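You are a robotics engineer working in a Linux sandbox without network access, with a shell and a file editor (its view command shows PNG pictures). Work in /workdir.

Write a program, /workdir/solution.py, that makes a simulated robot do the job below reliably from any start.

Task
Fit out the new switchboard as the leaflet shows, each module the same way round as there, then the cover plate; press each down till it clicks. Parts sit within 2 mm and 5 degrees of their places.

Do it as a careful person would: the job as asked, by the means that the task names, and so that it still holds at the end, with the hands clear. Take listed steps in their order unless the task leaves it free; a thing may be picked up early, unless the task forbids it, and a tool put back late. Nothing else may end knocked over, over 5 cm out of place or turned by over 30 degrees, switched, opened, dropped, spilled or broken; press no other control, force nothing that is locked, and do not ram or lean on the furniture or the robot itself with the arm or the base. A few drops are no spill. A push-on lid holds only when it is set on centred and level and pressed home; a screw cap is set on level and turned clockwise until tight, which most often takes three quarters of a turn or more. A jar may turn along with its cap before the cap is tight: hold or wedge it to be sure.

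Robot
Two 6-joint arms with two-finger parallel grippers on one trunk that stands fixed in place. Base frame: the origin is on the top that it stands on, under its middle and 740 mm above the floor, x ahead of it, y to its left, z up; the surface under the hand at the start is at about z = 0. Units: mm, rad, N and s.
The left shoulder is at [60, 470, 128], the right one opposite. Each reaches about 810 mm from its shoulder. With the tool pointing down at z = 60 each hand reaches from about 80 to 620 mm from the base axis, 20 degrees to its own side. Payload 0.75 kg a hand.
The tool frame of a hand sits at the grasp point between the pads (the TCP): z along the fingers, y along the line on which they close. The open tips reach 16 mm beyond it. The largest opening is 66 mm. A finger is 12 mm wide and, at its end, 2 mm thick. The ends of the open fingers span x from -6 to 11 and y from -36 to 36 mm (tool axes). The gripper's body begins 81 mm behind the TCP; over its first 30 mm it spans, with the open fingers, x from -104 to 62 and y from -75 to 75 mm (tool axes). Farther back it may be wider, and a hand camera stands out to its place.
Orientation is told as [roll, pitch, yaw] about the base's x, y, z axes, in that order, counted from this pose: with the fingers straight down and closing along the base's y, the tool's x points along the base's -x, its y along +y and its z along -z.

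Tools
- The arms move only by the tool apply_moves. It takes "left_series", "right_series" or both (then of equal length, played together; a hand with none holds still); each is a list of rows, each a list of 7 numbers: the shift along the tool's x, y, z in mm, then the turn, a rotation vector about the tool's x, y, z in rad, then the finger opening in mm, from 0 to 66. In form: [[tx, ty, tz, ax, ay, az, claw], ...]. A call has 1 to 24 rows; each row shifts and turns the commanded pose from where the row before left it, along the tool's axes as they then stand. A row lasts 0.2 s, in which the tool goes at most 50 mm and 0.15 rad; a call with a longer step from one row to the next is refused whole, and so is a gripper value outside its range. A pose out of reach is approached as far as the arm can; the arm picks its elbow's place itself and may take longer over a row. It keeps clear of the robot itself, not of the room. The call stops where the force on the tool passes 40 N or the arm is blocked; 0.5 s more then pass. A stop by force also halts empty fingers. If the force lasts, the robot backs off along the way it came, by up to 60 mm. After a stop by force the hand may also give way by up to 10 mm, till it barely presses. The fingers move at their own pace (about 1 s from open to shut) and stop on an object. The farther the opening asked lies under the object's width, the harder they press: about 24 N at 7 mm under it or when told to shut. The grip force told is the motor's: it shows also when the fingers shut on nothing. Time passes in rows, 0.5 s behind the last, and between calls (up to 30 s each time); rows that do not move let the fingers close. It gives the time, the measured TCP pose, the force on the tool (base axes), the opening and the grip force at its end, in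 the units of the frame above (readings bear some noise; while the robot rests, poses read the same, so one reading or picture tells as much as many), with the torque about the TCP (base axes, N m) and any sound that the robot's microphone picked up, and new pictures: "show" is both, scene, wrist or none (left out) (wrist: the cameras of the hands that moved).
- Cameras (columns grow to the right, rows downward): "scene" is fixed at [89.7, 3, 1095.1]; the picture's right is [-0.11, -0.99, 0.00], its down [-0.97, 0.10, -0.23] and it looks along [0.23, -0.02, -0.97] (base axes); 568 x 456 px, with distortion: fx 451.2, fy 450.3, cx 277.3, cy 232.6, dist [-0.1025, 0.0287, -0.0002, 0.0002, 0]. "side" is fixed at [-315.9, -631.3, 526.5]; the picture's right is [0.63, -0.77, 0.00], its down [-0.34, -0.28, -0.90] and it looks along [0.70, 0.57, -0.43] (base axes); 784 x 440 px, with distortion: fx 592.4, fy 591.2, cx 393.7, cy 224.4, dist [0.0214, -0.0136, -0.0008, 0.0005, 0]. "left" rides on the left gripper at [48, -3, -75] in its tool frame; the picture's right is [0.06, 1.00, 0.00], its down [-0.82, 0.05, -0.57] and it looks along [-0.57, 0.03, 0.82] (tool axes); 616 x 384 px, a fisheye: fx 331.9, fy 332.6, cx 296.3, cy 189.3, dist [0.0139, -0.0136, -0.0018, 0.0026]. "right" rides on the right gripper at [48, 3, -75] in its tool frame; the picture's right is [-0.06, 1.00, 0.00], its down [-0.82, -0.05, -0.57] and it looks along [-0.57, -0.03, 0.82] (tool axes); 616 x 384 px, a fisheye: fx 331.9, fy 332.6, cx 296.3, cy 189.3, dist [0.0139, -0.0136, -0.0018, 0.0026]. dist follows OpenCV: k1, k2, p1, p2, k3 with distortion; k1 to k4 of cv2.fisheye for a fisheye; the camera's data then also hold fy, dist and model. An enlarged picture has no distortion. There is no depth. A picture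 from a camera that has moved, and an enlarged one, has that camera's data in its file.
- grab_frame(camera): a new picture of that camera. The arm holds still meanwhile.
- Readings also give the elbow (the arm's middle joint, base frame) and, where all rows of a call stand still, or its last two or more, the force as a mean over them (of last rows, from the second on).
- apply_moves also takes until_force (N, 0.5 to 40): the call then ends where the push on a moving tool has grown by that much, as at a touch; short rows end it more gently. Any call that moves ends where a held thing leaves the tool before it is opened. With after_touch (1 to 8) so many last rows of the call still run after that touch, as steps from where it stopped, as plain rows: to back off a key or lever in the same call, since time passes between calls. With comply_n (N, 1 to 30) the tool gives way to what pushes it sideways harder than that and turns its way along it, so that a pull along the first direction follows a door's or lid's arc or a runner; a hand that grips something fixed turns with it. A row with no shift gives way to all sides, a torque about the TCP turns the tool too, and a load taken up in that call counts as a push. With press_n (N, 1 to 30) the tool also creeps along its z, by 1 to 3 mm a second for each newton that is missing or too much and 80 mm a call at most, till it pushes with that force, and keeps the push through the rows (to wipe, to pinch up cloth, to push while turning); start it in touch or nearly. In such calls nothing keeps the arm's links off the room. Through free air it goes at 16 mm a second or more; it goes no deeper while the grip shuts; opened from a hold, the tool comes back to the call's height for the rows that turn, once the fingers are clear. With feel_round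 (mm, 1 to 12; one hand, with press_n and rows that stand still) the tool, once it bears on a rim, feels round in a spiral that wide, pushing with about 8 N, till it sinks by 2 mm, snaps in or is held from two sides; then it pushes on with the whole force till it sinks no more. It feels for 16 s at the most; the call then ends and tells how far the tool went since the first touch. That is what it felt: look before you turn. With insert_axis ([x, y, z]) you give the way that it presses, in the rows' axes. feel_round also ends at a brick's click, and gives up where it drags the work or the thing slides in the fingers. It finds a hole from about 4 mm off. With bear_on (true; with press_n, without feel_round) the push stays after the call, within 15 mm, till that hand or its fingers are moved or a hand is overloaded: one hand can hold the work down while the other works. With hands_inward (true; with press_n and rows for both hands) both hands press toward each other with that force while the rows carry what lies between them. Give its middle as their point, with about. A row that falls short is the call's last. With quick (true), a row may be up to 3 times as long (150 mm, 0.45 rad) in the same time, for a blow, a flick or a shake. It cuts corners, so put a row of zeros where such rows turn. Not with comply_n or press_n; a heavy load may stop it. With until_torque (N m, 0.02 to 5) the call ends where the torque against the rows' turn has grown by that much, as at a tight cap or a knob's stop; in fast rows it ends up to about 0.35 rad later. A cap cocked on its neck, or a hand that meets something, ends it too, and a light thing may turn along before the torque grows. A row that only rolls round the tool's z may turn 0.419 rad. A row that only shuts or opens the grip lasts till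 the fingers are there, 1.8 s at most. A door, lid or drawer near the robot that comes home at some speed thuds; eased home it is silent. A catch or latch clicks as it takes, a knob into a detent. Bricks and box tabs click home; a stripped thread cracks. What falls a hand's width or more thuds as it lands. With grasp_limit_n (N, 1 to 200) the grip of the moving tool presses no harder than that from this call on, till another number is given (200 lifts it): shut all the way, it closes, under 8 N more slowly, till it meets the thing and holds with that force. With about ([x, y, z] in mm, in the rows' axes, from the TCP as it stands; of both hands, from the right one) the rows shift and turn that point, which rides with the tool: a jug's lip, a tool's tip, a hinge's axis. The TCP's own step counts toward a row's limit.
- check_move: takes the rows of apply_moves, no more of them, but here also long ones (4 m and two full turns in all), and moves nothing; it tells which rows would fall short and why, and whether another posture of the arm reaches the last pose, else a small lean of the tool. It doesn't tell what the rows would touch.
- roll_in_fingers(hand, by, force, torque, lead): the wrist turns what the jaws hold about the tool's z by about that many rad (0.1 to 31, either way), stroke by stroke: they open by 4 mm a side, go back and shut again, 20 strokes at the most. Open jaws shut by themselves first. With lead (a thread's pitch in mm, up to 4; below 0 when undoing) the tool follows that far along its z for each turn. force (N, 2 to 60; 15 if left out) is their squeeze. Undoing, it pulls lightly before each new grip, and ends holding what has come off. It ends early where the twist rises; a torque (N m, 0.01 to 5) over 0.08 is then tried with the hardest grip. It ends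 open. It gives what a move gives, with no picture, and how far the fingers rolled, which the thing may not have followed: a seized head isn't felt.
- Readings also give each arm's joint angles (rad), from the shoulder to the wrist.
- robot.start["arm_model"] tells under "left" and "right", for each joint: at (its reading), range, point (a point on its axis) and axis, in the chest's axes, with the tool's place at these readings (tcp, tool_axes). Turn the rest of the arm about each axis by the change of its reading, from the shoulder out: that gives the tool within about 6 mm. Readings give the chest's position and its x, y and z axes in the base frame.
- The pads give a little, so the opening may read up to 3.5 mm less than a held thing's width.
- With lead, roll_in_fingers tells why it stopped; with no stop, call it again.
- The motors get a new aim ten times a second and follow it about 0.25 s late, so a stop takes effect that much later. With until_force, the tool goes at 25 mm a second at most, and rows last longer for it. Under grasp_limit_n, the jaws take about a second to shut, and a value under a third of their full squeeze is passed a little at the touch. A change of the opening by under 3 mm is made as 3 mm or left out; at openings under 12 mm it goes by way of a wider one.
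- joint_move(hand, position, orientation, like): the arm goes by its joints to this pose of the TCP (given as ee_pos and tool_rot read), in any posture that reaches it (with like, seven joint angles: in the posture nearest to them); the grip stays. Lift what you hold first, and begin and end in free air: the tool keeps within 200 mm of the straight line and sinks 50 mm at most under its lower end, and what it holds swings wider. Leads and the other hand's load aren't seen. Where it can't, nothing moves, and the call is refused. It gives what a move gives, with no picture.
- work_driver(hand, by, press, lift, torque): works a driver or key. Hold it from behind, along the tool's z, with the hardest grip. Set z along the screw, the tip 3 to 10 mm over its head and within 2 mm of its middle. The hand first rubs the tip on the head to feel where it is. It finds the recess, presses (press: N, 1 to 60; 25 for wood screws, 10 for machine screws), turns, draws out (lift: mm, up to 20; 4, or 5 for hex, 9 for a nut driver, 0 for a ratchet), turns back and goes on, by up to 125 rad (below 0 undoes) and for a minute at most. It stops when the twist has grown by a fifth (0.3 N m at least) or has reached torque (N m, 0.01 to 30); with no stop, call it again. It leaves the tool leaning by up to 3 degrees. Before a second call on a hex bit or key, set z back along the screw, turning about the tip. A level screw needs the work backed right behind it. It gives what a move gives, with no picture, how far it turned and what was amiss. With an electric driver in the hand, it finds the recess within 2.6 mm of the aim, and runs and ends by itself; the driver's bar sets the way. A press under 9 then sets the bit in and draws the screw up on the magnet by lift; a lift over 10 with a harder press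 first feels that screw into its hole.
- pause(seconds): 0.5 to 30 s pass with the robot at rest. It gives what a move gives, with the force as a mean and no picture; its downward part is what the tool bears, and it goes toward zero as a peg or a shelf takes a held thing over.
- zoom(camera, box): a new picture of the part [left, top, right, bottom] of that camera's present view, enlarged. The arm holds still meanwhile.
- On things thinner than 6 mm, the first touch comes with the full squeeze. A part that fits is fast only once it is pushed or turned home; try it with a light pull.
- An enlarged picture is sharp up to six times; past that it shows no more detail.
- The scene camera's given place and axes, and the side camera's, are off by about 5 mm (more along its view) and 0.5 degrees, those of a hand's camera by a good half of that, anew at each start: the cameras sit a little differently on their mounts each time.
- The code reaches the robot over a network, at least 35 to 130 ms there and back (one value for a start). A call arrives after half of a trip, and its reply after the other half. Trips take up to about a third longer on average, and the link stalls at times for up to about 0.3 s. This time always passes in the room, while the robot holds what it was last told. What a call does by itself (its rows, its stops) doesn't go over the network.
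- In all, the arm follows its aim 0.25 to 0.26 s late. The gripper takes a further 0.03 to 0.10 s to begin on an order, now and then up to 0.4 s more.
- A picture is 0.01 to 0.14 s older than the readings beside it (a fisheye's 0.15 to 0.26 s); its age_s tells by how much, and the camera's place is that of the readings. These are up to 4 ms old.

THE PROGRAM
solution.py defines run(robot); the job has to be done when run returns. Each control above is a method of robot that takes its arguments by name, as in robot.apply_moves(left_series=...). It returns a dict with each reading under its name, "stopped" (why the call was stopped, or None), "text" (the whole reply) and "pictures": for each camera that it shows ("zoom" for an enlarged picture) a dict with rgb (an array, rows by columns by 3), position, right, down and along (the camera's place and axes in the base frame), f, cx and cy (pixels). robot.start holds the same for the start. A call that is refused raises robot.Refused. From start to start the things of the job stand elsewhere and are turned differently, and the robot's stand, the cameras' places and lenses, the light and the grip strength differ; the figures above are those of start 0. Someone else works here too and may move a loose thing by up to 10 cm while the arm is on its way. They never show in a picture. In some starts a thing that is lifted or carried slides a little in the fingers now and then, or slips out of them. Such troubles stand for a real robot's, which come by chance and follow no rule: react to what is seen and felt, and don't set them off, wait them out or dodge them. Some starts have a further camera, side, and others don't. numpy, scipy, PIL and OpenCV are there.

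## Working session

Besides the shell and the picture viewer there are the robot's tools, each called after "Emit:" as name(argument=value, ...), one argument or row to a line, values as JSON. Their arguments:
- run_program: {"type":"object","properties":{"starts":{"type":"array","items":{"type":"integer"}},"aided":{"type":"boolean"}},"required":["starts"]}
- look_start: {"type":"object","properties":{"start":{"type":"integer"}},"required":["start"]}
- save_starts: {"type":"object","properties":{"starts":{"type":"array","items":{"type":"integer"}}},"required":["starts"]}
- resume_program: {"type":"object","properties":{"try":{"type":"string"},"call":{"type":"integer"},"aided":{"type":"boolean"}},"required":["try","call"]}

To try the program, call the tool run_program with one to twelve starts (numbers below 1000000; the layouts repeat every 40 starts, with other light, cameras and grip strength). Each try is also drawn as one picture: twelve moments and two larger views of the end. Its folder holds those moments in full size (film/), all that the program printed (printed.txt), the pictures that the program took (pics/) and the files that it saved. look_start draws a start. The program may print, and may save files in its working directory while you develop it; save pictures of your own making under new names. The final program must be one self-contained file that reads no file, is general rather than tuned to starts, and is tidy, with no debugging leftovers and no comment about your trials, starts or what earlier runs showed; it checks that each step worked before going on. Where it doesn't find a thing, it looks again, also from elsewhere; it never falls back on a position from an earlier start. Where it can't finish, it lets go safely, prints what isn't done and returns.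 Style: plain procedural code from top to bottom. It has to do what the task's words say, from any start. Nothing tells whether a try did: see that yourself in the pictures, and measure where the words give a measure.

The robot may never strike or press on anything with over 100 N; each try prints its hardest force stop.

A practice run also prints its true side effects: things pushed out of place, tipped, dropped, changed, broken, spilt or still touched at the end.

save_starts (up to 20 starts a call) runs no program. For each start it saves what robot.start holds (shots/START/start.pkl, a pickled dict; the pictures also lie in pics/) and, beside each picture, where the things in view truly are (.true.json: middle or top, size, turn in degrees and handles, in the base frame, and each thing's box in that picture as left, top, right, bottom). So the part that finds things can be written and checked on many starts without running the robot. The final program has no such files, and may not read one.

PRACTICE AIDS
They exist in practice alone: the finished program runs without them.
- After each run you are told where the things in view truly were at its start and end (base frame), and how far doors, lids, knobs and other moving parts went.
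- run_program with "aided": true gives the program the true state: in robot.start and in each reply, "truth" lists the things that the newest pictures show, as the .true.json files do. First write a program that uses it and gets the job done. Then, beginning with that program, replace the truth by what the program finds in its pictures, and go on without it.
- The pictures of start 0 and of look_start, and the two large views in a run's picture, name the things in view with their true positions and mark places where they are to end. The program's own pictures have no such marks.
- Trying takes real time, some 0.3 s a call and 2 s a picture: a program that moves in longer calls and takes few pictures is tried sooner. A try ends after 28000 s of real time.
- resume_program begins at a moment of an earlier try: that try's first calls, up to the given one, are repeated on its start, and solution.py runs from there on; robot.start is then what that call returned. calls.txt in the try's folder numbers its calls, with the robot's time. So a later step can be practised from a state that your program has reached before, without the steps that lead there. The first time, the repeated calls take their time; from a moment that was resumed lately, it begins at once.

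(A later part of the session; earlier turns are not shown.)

Emit:
run_program(
  starts=[0,6,9,22],
)

```text
start 0: the program ran to its end; ended at 207 s after 203 calls; force stops 0; side effects: none; picture: runs/014_start0/film.png
truly, at the start (base frame, mm): switchboard box middle [333.0, -13.0, 24.0], turned -88.0 degrees; white switch module middle [407.0, 405.0, 20.0], turned -87.0 degrees; white switch module middle [329.0, 239.0, 20.0], turned -87.0 degrees; white switch module middle [412.0, 299.0, 20.0], turned -87.0 degrees; white switch module middle [321.0, 400.0, 20.0], turned -87.0 degrees; fan regulator module middle [332.0, 180.0, 24.0], turned -87.0 degrees; pilot lamp module middle [409.0, 352.0, 19.0], turned -87.0 degrees; red switch module middle [326.0, 294.0, 20.0], turned -87.0 degrees; socket module middle [418.0, 184.0, 18.0], turned -87.0 degrees; charger module middle [415.0, 244.0, 18.0], turned -87.0 degrees; blank module middle [323.0, 347.0, 18.0], turned -87.0 degrees; cover plate middle [293.0, -314.0, 17.0], turned -12.0 degrees; cover tray middle [369.0, -347.0, 9.0], turned -112.0 degrees; module tray middle [369.0, 288.0, 6.0], turned -87.0 degrees; folded yellow baby t-shirt middle [270.0, -755.0, 30.0], turned -89.0 degrees; folded yellow baby t-shirt middle [278.0, -752.0, 10.0], turned -91.0 degrees
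truly, at the end (base frame, mm): switchboard box middle [333.0, -13.0, 24.0], turned -88.0 degrees; white switch module middle [359.0, 0.0, 45.0], turned -88.0 degrees; white switch module middle [358.0, 24.0, 45.0], turned -88.0 degrees; white switch module middle [358.0, 47.0, 45.0], turned -88.0 degrees; white switch module middle [360.0, -23.0, 46.0], turned -87.0 degrees; fan regulator module middle [332.0, 180.0, 24.0], turned -87.0 degrees; pilot lamp module middle [409.0, 352.0, 19.0], turned -87.0 degrees; red switch module middle [326.0, 294.0, 20.0], turned -87.0 degrees; socket module middle [418.0, 184.0, 18.0], turned -87.0 degrees; charger module middle [415.0, 244.0, 18.0], turned -87.0 degrees; blank module middle [323.0, 347.0, 18.0], turned -87.0 degrees; cover plate middle [293.0, -314.0, 17.0], turned -12.0 degrees; cover tray middle [369.0, -347.0, 9.0], turned -112.0 degrees; module tray middle [369.0, 288.0, 6.0], turned -87.0 degrees; folded yellow baby t-shirt middle [270.0, -755.0, 30.0], turned -89.0 degrees; folded yellow baby t-shirt middle [278.0, -752.0, 10.0], turned -91.0 degrees
True True True True
seat 0 white left True 0.7004936051469244
seat 1 white left True 0.3214773373252413
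seat 2 white left True 0.5937070804468121
seat 3 white left False 1.9629377808780148

start 6: the program ran to its end; ended at 260 s after 249 calls; force stops 1, the hardest at 40 N; side effects: none; picture: runs/014_start6/film.png
truly, at the start (base frame, mm): switchboard box middle [327.0, -18.0, 24.0], turned -93.0 degrees; white switch module middle [446.0, 409.0, 20.0], turned -89.0 degrees; white switch module middle [363.0, 247.0, 20.0], turned -89.0 degrees; white switch module middle [448.0, 304.0, 20.0], turned -89.0 degrees; white switch module middle [360.0, 408.0, 20.0], turned -89.0 degrees; fan regulator module middle [364.0, 187.0, 24.0], turned -89.0 degrees; pilot lamp module middle [447.0, 356.0, 19.0], turned -89.0 degrees; red switch module middle [362.0, 302.0, 20.0], turned -89.0 degrees; socket module middle [450.0, 189.0, 18.0], turned -89.0 degrees; charger module middle [449.0, 249.0, 18.0], turned -89.0 degrees; blank module middle [361.0, 355.0, 18.0], turned -89.0 degrees; cover plate middle [253.0, -337.0, 17.0], turned -49.0 degrees; cover tray middle [349.0, -338.0, 9.0], turned -106.0 degrees; module tray middle [405.0, 294.0, 6.0], turned -89.0 degrees; folded yellow baby t-shirt middle [270.0, -755.0, 30.0], turned -89.0 degrees; folded yellow baby t-shirt middle [278.0, -752.0, 10.0], turned -91.0 degrees
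truly, at the end (base frame, mm): switchboard box middle [328.0, -19.0, 24.0], turned -93.0 degrees; white switch module middle [355.0, -9.0, 45.0], turned -93.0 degrees; white switch module middle [358.0, 38.0, 45.0], turned -93.0 degrees; white switch module middle [357.0, 15.0, 45.0], turned -92.0 degrees; white switch module middle [354.0, -32.0, 45.0], turned -93.0 degrees; fan regulator module middle [364.0, 187.0, 24.0], turned -89.0 degrees; pilot lamp module middle [447.0, 356.0, 19.0], turned -89.0 degrees; red switch module middle [362.0, 302.0, 20.0], turned -89.0 degrees; socket module middle [353.0, -68.0, 43.0], turned 87.0 degrees; charger module middle [449.0, 249.0, 18.0], turned -89.0 degrees; blank module middle [361.0, 355.0, 18.0], turned -89.0 degrees; cover plate middle [253.0, -337.0, 17.0], turned -49.0 degrees; cover tray middle [349.0, -338.0, 9.0], turned -106.0 degrees; module tray middle [405.0, 294.0, 6.0], turned -89.0 degrees; folded yellow baby t-shirt middle [270.0, -755.0, 30.0], turned -89.0 degrees; folded yellow baby t-shirt middle [278.0, -752.0, 10.0], turned -91.0 degrees
True True True True
seat 0 white left True 0.6259353031174228
seat 1 white left True 0.28169382235874707
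seat 2 white left True 0.5901262300641292
seat 3 white left True 0.5260179530313351
seat 4 fan left False 0.6016822814218017

start 9: the program ran to its end; ended at 172 s after 169 calls; force stops 0; side effects: none; picture: runs/014_start9/film.png
truly, at the start (base frame, mm): switchboard box middle [299.0, -27.0, 24.0], turned -77.0 degrees; white switch module middle [426.0, 392.0, 20.0], turned -89.0 degrees; white switch module middle [343.0, 230.0, 20.0], turned -89.0 degrees; white switch module middle [428.0, 286.0, 20.0], turned -89.0 degrees; white switch module middle [340.0, 391.0, 20.0], turned -89.0 degrees; fan regulator module middle [344.0, 170.0, 24.0], turned -89.0 degrees; pilot lamp module middle [427.0, 339.0, 19.0], turned -89.0 degrees; red switch module middle [342.0, 285.0, 20.0], turned -89.0 degrees; socket module middle [430.0, 171.0, 18.0], turned -89.0 degrees; charger module middle [429.0, 231.0, 18.0], turned -89.0 degrees; blank module middle [341.0, 338.0, 18.0], turned -89.0 degrees; cover plate middle [299.0, -396.0, 19.0], turned -80.0 degrees; cover tray middle [302.0, -344.0, 9.0], turned -73.0 degrees; module tray middle [385.0, 277.0, 6.0], turned -89.0 degrees; folded yellow baby t-shirt middle [270.0, -755.0, 30.0], turned -89.0 degrees; folded yellow baby t-shirt middle [278.0, -752.0, 10.0], turned -91.0 degrees
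truly, at the end (base frame, mm): switchboard box middle [299.0, -27.0, 24.0], turned -77.0 degrees; white switch module middle [426.0, 392.0, 20.0], turned -89.0 degrees; white switch module middle [323.0, -9.0, 46.0], turned -77.0 degrees; white switch module middle [317.0, 14.0, 45.0], turned -77.0 degrees; white switch module middle [312.0, 37.0, 45.0], turned -77.0 degrees; fan regulator module middle [344.0, 170.0, 24.0], turned -89.0 degrees; pilot lamp module middle [427.0, 339.0, 19.0], turned -89.0 degrees; red switch module middle [342.0, 285.0, 20.0], turned -89.0 degrees; socket module middle [430.0, 171.0, 18.0], turned -89.0 degrees; charger module middle [429.0, 231.0, 18.0], turned -89.0 degrees; blank module middle [341.0, 338.0, 18.0], turned -89.0 degrees; cover plate middle [299.0, -396.0, 19.0], turned -80.0 degrees; cover tray middle [302.0, -344.0, 9.0], turned -73.0 degrees; module tray middle [385.0, 277.0, 6.0], turned -89.0 degrees; folded yellow baby t-shirt middle [270.0, -755.0, 30.0], turned -89.0 degrees; folded yellow baby t-shirt middle [278.0, -752.0, 10.0], turned -91.0 degrees
True True True True
seat 0 white left True 0.9552147137021976
seat 1 white left True 0.9948889877381077
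seat 2 white left False None

start 22: the program ran to its end; ended at 79 s after 71 calls; force stops 0; side effects: none; picture: runs/014_start22/film.png
truly, at the start (base frame, mm): switchboard box middle [307.0, -24.0, 24.0], turned 164.0 degrees; white switch module middle [449.0, 395.0, 20.0], turned -101.0 degrees; white switch module middle [334.0, 254.0, 20.0], turned -101.0 degrees; white switch module middle [429.0, 291.0, 20.0], turned -101.0 degrees; white switch module middle [365.0, 412.0, 20.0], turned -101.0 degrees; fan regulator module middle [323.0, 195.0, 24.0], turned -101.0 degrees; pilot lamp module middle [439.0, 343.0, 19.0], turned -101.0 degrees; red switch module middle [345.0, 308.0, 20.0], turned -101.0 degrees; socket module middle [407.0, 178.0, 18.0], turned -101.0 degrees; charger module middle [419.0, 237.0, 18.0], turned -101.0 degrees; blank module middle [355.0, 360.0, 18.0], turned -101.0 degrees; cover plate middle [309.0, -404.0, 22.0], turned -162.0 degrees; cover tray middle [336.0, -319.0, 9.0], turned -105.0 degrees; module tray middle [385.0, 291.0, 6.0], turned -101.0 degrees; folded yellow baby t-shirt middle [270.0, -755.0, 30.0], turned -89.0 degrees; folded yellow baby t-shirt middle [278.0, -752.0, 10.0], turned -91.0 degrees
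truly, at the end (base frame, mm): switchboard box middle [307.0, -24.0, 24.0], turned 164.0 degrees; white switch module middle [356.0, -66.0, 46.0], turned 164.0 degrees; white switch module middle [334.0, 254.0, 20.0], turned -101.0 degrees; white switch module middle [429.0, 291.0, 20.0], turned -101.0 degrees; white switch module middle [365.0, 412.0, 20.0], turned -101.0 degrees; fan regulator module middle [323.0, 195.0, 24.0], turned -101.0 degrees; pilot lamp module middle [439.0, 343.0, 19.0], turned -101.0 degrees; red switch module middle [345.0, 308.0, 20.0], turned -101.0 degrees; socket module middle [407.0, 178.0, 18.0], turned -101.0 degrees; charger module middle [419.0, 237.0, 18.0], turned -101.0 degrees; blank module middle [355.0, 360.0, 18.0], turned -101.0 degrees; cover plate middle [309.0, -404.0, 22.0], turned -162.0 degrees; cover tray middle [336.0, -319.0, 9.0], turned -105.0 degrees; module tray middle [385.0, 291.0, 6.0], turned -101.0 degrees; folded yellow baby t-shirt middle [270.0, -755.0, 30.0], turned -89.0 degrees; folded yellow baby t-shirt middle [278.0, -752.0, 10.0], turned -91.0 degrees
True True True True
seat 0 white left False 1.6101622491609007
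```

```bash
cd /workdir; for s in 0 9 22 6; do echo == $s; grep -n "line_up\|press\|grasp" runs/014_start$s/trace.txt | tail -4 | cut -c1-150; done; echo; tail -22 runs/014_start22/replies.txt | grep -v "pause\|grab" | cut -c1-175; tail -14 runs/014_start22/trace.txt | cut -c1-200
```

```text
== 0
116:#152 press left True F=-1.9
131:#172 grasp left white True gap 43.0 lean -15 held [ -0.1  -0.    1.2   0.3 -14.9   0.1]
144:#184 line_up left True F=-0.5
145:#195 press left False F=6.0
== 9
82:#117 press left True F=9.2
97:#137 grasp left white True gap 43.0 lean -7 held [-0.1 -0.   1.9  0.3 -7.5 -0.1]
131:#152 line_up left True F=3.7
132:#161 press left False F=1.8
== 22
20:#41 grasp left white True gap 42.8 lean -22 held [  -0.1    0.     1.5    0.1  -21.8 -179.8]
30:#50 line_up left True F=0.4
31:#63 press left False F=-4.7
== 6
141:#188 press left True F=-0.7
158:#216 grasp left fan True gap 42.8 lean -22 held [  0.4   0.    1.5  -0.1 -21.6   0.2]
207:#228 line_up left True F=-0.6
208:#241 press left False F=0.9

#51 t=60.3 apply_moves left rows=5 claw=0 p=[352.5, -60.6, 73.0] rot=[-0.046, -0.352, -0.225] F=[5.3, -12.4, 0.4] gap=42.8 grip=33.1 q=[1.148, 0.803, 0.0, 0.88, -0.267, 1.216,
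#52 t=61.5 apply_moves left rows=3 claw=0 p=[352.5, -60.5, 66.6] rot=[-0.051, -0.356, -0.216] F=[3.9, -6.7, 2.0] gap=42.8 grip=32.8 q=[1.148, 0.803, 0.0, 0.902, -0.271, 1.19, 
#53 t=62.2 apply_moves left rows=1 claw=0 p=[352.9, -61.3, 66.0] rot=[-0.054, -0.36, -0.218] F=[3.0, -8.0, 4.9] gap=42.8 grip=32.9 q=[1.148, 0.803, 0.0, 0.906, -0.272, 1.183, 
#54 t=63.0 apply_moves left rows=1 claw=0 p=[352.9, -61.5, 65.8] rot=[-0.052, -0.363, -0.22] F=[2.2, -8.5, 9.9] gap=42.8 grip=32.5 q=[1.15, 0.803, 0.0, 0.908, -0.276, 1.182, 0
#55 t=63.8 apply_moves left rows=1 claw=0 p=[352.8, -61.4, 65.8] rot=[-0.054, -0.368, -0.223] F=[2.1, -7.3, 11.8] gap=42.8 grip=32.7 q=[1.15, 0.796, 0.0, 0.92, -0.279, 1.169, 
#56 t=64.5 apply_moves left rows=1 claw=0 p=[352.8, -61.4, 65.8] rot=[-0.054, -0.368, -0.223] F=[-0.5, -1.8, 12.4] gap=42.8 grip=32.6 q=[1.152, 0.796, 0.0, 0.92, -0.279, 1.169
#57 t=65.3 apply_moves left rows=1 claw=0 p=[352.7, -61.5, 65.8] rot=[-0.056, -0.372, -0.223] F=[-2.8, 0.1, 16.6] gap=42.8 grip=33.8 q=[1.152, 0.794, 0.0, 0.925, -0.283, 1.164
#58 t=66.0 apply_moves left rows=1 claw=0 p=[352.6, -61.3, 65.8] rot=[-0.059, -0.377, -0.223] F=[-3.2, 1.0, 18.6] gap=42.8 grip=32.8 q=[1.152, 0.787, 0.0, 0.939, -0.286, 1.15,
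#59 t=66.8 apply_moves left rows=1 claw=0 p=[352.6, -61.3, 65.8] rot=[-0.061, -0.377, -0.223] F=[-8.2, 11.4, 18.8] gap=42.8 grip=32.7 q=[1.152, 0.787, 0.0, 0.941, -0.286, 1.15
#60 t=67.5 apply_moves left rows=1 claw=0 p=[352.7, -61.5, 65.7] rot=[-0.059, -0.381, -0.222] F=[-7.6, 8.0, 25.1] gap=42.8 grip=32.9 q=[1.154, 0.787, 0.0, 0.941, -0.29, 1.148,
#61 t=68.3 apply_moves left rows=1 claw=0 p=[352.7, -61.6, 65.7] rot=[-0.061, -0.382, -0.221] F=[-7.9, 9.9, 28.0] gap=42.8 grip=32.8 q=[1.154, 0.785, 0.0, 0.944, -0.293, 1.145
#62 t=69.1 apply_moves left rows=1 claw=0 p=[352.8, -61.7, 65.6] rot=[-0.061, -0.386, -0.222] F=[-9.6, 11.0, 32.1] gap=42.8 grip=33.1 q=[1.155, 0.784, 0.0, 0.948, -0.297, 1.14
#63 t=70.5 apply_moves left rows=4 claw=0 p=[353.1, -60.8, 68.6] rot=[-0.055, -0.386, -0.216] F=[-3.8, 4.9, -4.7] gap=42.8 grip=32.9 q=[1.155, 0.784, 0.0, 0.939, -0.298, 1.155
#64 t=71.3 apply_moves left rows=1 claw=0 p=[353.2, -60.9, 69.5] rot=[-0.055, -0.386, -0.218] F=[0.2, -4.0, -3.0] gap=42.8 grip=33.0 q=[1.155, 0.784, 0.0, 0.935, -0.298, 1.159
#65 t=72.2 apply_moves left rows=1 claw=54 p=[353.5, -59.9, 71.7] rot=[-0.052, -0.384, -0.215] F=[-1.9, 3.0, -3.1] gap=53.8 grip=0.1 q=[1.154, 0.784, 0.0, 0.929, -0.298, 1.171
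#66 t=73.2 apply_moves left rows=2 claw=54 p=[354.3, -60.4, 100.8] rot=[-0.05, -0.387, -0.222] F=[1.3, -3.8, -4.8] gap=53.8 grip=0.2 q=[1.154, 0.77, 0.0, 0.855, -0.291, 1.25, 
#69 t=75.4 apply_moves left rows=2 claw=54 p=[354.8, -59.9, 128.2] rot=[-0.051, -0.389, -0.223] F=[2.7, -5.2, -3.7] gap=53.8 grip=0.0 q=[1.154, 0.766, 0.0, 0.771, -0.286, 1.33
#70 t=78.6 apply_moves left rows=13 claw=54 p=[238.8, 424.1, 208.5] rot=[-0.082, -0.035, 0.012] F=[5.0, -0.6, 2.1] gap=53.8 grip=0.0 q=[0.171, -0.62, 0.0, 2.189, 0.073, 1.525,
#71 t=79.3 apply_moves right rows=1 claw=66 p=[236.3, -429.2, 197.8] rot=[0.061, 0.028, -0.067] F=[0.2, 0.8, 1.8] gap=66.1 grip=0.0 q=[0.155, -0.586, 0.0, 2.204, 0.066, 1.539,
#47 observe True held [   0.4   -0.     1.2    0.2  -22.7 -179.9] at [-57.7  33.1  24.1  -0.5  -1.    0. ]
#50    fit white 0.95/m1.00/104 [366.8 -58.1  67.9   0.5  -0.3 165.6]
#50    fit box0 0.98/m0.98/245 [318.6 -11.5  47.4   0.4   0.  165.4]
#50 observe True held [   0.4   -0.     1.2    0.3  -22.8 -180. ] at [-58.5  33.1  20.3   0.1  -0.3   0.2]
#50 line_up left True F=0.4
#63 press left False F=-4.7
#65 insert_module left True F=-3.1
#68    fit box1 0.76/m0.93/228 [318.7 -11.8  47.7   0.5  -0.2 165.4]
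#68    find in 68 box1 0.84/m0.91/c1.00/255 [318.9 -12.3  48.2   0.5  -0.7 165.9] | 0.83/m0.90/c1.00/250 [318.9 -12.2  48.1   0.5  -0.6 165.9]
#68    fit white 1.00/m1.00/116 [366.9 -58.4  49.4   0.3  -0.1 165.8]
#68    fit white 0.63/m0.73/72 [368.4 -58.9  49.7   0.2  -1.6 166. ]
#68    fit white 0.33/m0.09/40 [368.1 -58.2  56.6   0.6  -0.8 165.6]
#68 seat_height left 1.6101622491609007 F=-5.0
#68 fit_module left False F=-5.0
```

```bash
cd /workdir && nproc; for s in 0 6 9 22; do echo $s $(ls runs/014_start$s/pics | grep -c png) $(stat -c '%y' runs/014_start$s/solution.py runs/014_start$s/trace.txt runs/014_start$s/film.png | cut -c12-19); done; sed -n 142,215p runs/014_start6/trace.txt | grep -v "  fit" | cut -c1-210
```

```text
2
0 55 07:17:28 07:28:45 00:00:00
6 67 07:17:23 07:31:37 00:00:00
9 47 07:17:28 07:26:48 00:00:00
22 20 07:17:28 07:21:21 00:00:00
#190 insert_module left True F=0.0
#193 seat_height left 0.5260179530313351 F=-4.6
#193 fit_module left True F=-4.6
#193    find in 24 fan 0.94/m1.00/c1.00/163 [447.7 182.4  19.8  -1.7   0.8  89.1] | 0.92/m1.00/c1.00/198 [358.8 183.   22.    0.6  -0.1 -89.9]
#193    find in 27 fan 0.62/m0.49/c0.00/127 [ 444.   234.8   21.3   -0.8   -1.5 -100.6] | 0.52/m0.39/c0.05/76 [ 448.1  190.7   22.1    0.     1.1 -169.5]
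#197    find in 197 fan 0.71/m0.01/c0.00/73 [444.8 185.3  22.1   0.4   0.5  90.5] | 0.51/m0.00/c0.00/76 [444.9 191.3  22.8   0.1   2.1 -89.7]
#201    find in 201 fan 0.62/m0.09/c0.36/135 [450.7 184.5  21.8   0.   -0.2  90.1] | 0.80/m0.00/c0.00/176 [445.6 184.4  22.    0.8  -0.1  90.1]
#205    find in 205 fan 0.96/m1.00/c1.00/164 [446.4 185.1  21.4  -0.6  -0.5  90.7] | 0.66/m1.00/c0.95/113 [440.  185.1  21.1   2.   -1.2  90.8]
#205 confirm_module left [446.4 185.1  21.4  -0.6  -0.5  90.7] F=-2.1
#216 grasp left fan True gap 42.8 lean -22 held [  0.4   0.    1.5  -0.1 -21.6   0.2]
#219 observe True held [ -0.   -0.1   1.5  -0.5 -21.7   0.2] at [45.8 34.8 57.   0.8 -0.1  0.4]
#222 observe True held [  0.1  -0.1   1.4  -0.6 -21.6   0.1] at [46.6 33.3 36.1  0.5  0.3  0.1]
#225 observe True held [  0.1  -0.1   1.7  -0.3 -22.3   0.3] at [46.7 31.2 19.7 -0.5  0.8 -0.3]
#228 observe True held [  0.1  -0.    1.7  -0.2 -22.3   0.2] at [46.8 33.3 15.1 -0.4  0.3 -0. ]
#228 line_up left True F=-0.6
#241 press left False F=0.9
#243 insert_module left True F=-0.2
#246    find in 246 box5 0.80/m0.85/c0.97/294 [316.7 -21.9  47.2   0.1  -0.2 -93.4] | 0.80/m0.85/c0.97/294 [316.7 -21.9  47.2   0.1  -0.2 -93.4]
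#246 seat_height left 0.6016822814218017 F=-4.9
```

```bash
cd /workdir && sed -n 97,145p runs/014_start9/trace.txt | cut -c1-150;  tail -22 runs/014_start9/replies.txt | grep -v "pause\|grab" | cut -c1-145 | head -12
```

```text
#137 grasp left white True gap 43.0 lean -7 held [-0.1 -0.   1.9  0.3 -7.5 -0.1]
#140    fit white 0.65/m0.90/80 [313.  -19.8 100.1   0.1   3.7 -77.1]
#140    fit white 0.18/m0.01/25 [311.7 -13.6  94.    0.5 -10.2 -77.5]
#140    fit white 0.28/m0.07/39 [311.4 -13.8  92.7   0.1  -1.7 -77. ]
#140    fit white 0.22/m0.16/29 [311.4 -13.4  94.5   0.5  13.9 -77.3]
#140    fit white 0.32/m0.18/42 [311.6 -13.6  99.5   0.4 -14.3 -77.3]
#140    fit white 0.33/m0.44/46 [311.7 -14.4  99.    0.1  -0.2 -77. ]
#140    fit white 0.50/m0.66/65 [311.4 -12.4 100.8   0.6  12.9 -77.5]
#140    fit white 0.41/m0.34/56 [312.4 -17.8  96.2   0.5 -12.3 -77.4]
#140    fit white 0.49/m0.63/68 [312.4 -18.3  96.9   0.3  -2.1 -77.8]
#140    fit white 0.40/m0.67/51 [312.6 -19.8  95.4   0.5  12.2 -77.6]
#140    fit white 0.58/m0.63/78 [312.8 -18.9  99.    0.7  -9.5 -77.8]
#140    fit white 0.89/m1.00/119 [313.2 -20.  101.1   1.1  -0.6 -77.5]
#140    fit white 0.70/m0.88/85 [312.8 -19.1 100.5   0.3  11.  -77.5]
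#140    fit white 0.50/m0.37/69 [314.6 -27.8  92.3   0.8 -12.4 -77.8]
#140    fit white 0.47/m0.60/60 [313.8 -25.6  94.5   0.5   0.7 -77.7]
#140    fit white 0.67/m0.77/83 [313.5 -23.1  97.6   0.1   7.5 -77.8]
#140    fit white 0.51/m0.70/66 [314.2 -25.2  99.3   0.8  -8.9 -77.7]
#140    fit white 0.55/m0.63/73 [314.3 -25.4 100.7   0.5  -4.7 -77.8]
#140    fit white 0.38/m0.46/46 [314.5 -26.3 100.1   0.4   9.5 -77.7]
#140    fit box2 0.98/m0.97/299 [285.4 -32.9  47.2  -0.   -0.  -77.2]
#140 observe True held [-0.6 -0.2  0.1 -0.4 -7.2  0. ] at [-6.3 30.  53.9  1.1 -0.5 -0.3]
#143    fit white 0.92/m1.00/114 [316.6 -10.   76.3   0.    0.9 -76.9]
#143    fit box2 0.88/m0.89/320 [285.2 -33.   47.    0.   -0.  -77.3]
#143 observe True held [-0.5 -0.2 -0.  -0.4 -7.7 -0. ] at [-15.5  35.6  29.3   0.    0.9   0.4]
#146    fit white 0.92/m1.00/124 [314.6 -14.4  79.8  -0.1  -0.2 -77.5]
#146    fit box2 0.85/m0.87/277 [285.3 -33.1  47.2  -0.   -0.1 -77.3]
#146 observe True held [-0.6 -0.2  0.1 -0.6 -7.4 -0. ] at [-11.8  32.7  32.6  -0.   -0.2  -0.3]
#149    fit white 0.94/m1.00/126 [315.1 -15.5  74.1   0.   -0.6 -77.3]
#149    fit box2 0.89/m0.89/280 [285.2 -33.1  46.9  -0.1  -0.1 -77.3]
#149 observe True held [-0.6 -0.2 -0.  -0.6 -7.6 -0.1] at [-10.5  33.   27.2   0.1  -0.5  -0.1]
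#152    fit white 0.90/m1.00/104 [314.9 -14.1  70.7  -0.   -0.1 -76.8]
#152    fit box2 0.85/m0.84/297 [285.2 -32.9  47.   -0.1  -0.1 -77.3]
#152 observe True held [-0.6 -0.2  0.1 -0.6 -7.8 -0.2] at [-11.8  33.1  23.7   0.1   0.    0.5]
#152 line_up left True F=3.7
#161 press left False F=1.8
#163 insert_module left True F=3.5
#166    fit box3 0.79/m0.87/410 [285.6 -32.9  47.2  -0.   -0.1 -77.2]
#166    find in 166 box3 0.54/m0.54/c0.55/131 [269.9  35.8  46.9   0.   -0.2 -77.1] | 0.21/m0.17/c0.89/100 [287.1 -24.9  51.3  -1.1   0.5 -83.7]
#166 seat_height left None F=-2.7
#166 fit_module left False F=-2.7
#150 t=152.2 apply_moves left rows=2 claw=0 p=[321.7, -14.8, 88.1] rot=[0.019, -0.15, -1.32] F=[1.7, -2.3, 3.8] gap=43.0 grip=24.0 q=[1.07, 0.632
#153 t=154.8 apply_moves left rows=4 claw=0 p=[321.6, -14.3, 74.8] rot=[0.019, -0.146, -1.326] F=[1.0, -1.3, 4.4] gap=43.0 grip=23.8 q=[1.07, 0.6
#154 t=156.1 apply_moves left rows=3 claw=0 p=[321.6, -15.0, 65.5] rot=[0.021, -0.15, -1.325] F=[1.8, -3.9, 14.0] gap=43.0 grip=23.5 q=[1.07, 0.6
#155 t=156.9 apply_moves left rows=1 claw=0 p=[321.6, -15.0, 65.4] rot=[0.021, -0.152, -1.325] F=[-2.2, 3.0, 16.0] gap=43.0 grip=23.7 q=[1.07, 0.
#156 t=157.7 apply_moves left rows=1 claw=0 p=[321.6, -15.0, 65.4] rot=[0.023, -0.154, -1.325] F=[-2.3, 3.1, 20.6] gap=42.8 grip=23.4 q=[1.07, 0.
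#157 t=158.5 apply_moves left rows=1 claw=0 p=[321.5, -15.0, 65.4] rot=[0.023, -0.157, -1.325] F=[-5.0, 6.0, 23.5] gap=42.8 grip=23.5 q=[1.07, 0.
#158 t=159.4 apply_moves left rows=1 claw=0 p=[321.5, -15.0, 65.4] rot=[0.025, -0.159, -1.325] F=[-4.9, 9.2, 28.0] gap=42.8 grip=23.9 q=[1.07, 0.
#159 t=160.2 apply_moves left rows=1 claw=0 p=[321.6, -15.2, 65.4] rot=[0.024, -0.162, -1.325] F=[-6.5, 10.0, 31.3] gap=43.0 grip=23.9 q=[1.07, 0
#160 t=161.1 apply_moves left rows=1 claw=0 p=[321.7, -15.4, 65.4] rot=[0.026, -0.166, -1.325] F=[-6.6, 10.5, 34.6] gap=43.0 grip=23.9 q=[1.07, 0
#161 t=162.3 apply_moves left rows=3 claw=0 p=[321.7, -15.1, 65.6] rot=[0.028, -0.169, -1.325] F=[-3.8, 7.2, 1.8] gap=43.0 grip=23.5 q=[1.07, 0.6
#162 t=163.2 apply_moves left rows=1 claw=0 p=[321.6, -15.1, 65.7] rot=[0.028, -0.169, -1.325] F=[-3.7, 7.0, 1.5] gap=43.0 grip=23.5 q=[1.072, 0.
#163 t=164.2 apply_moves left rows=1 claw=54 p=[322.7, -14.9, 66.0] rot=[0.028, -0.169, -1.33] F=[2.1, -2.7, 3.5] gap=54.0 grip=0.1 q=[1.068, 0.6
```

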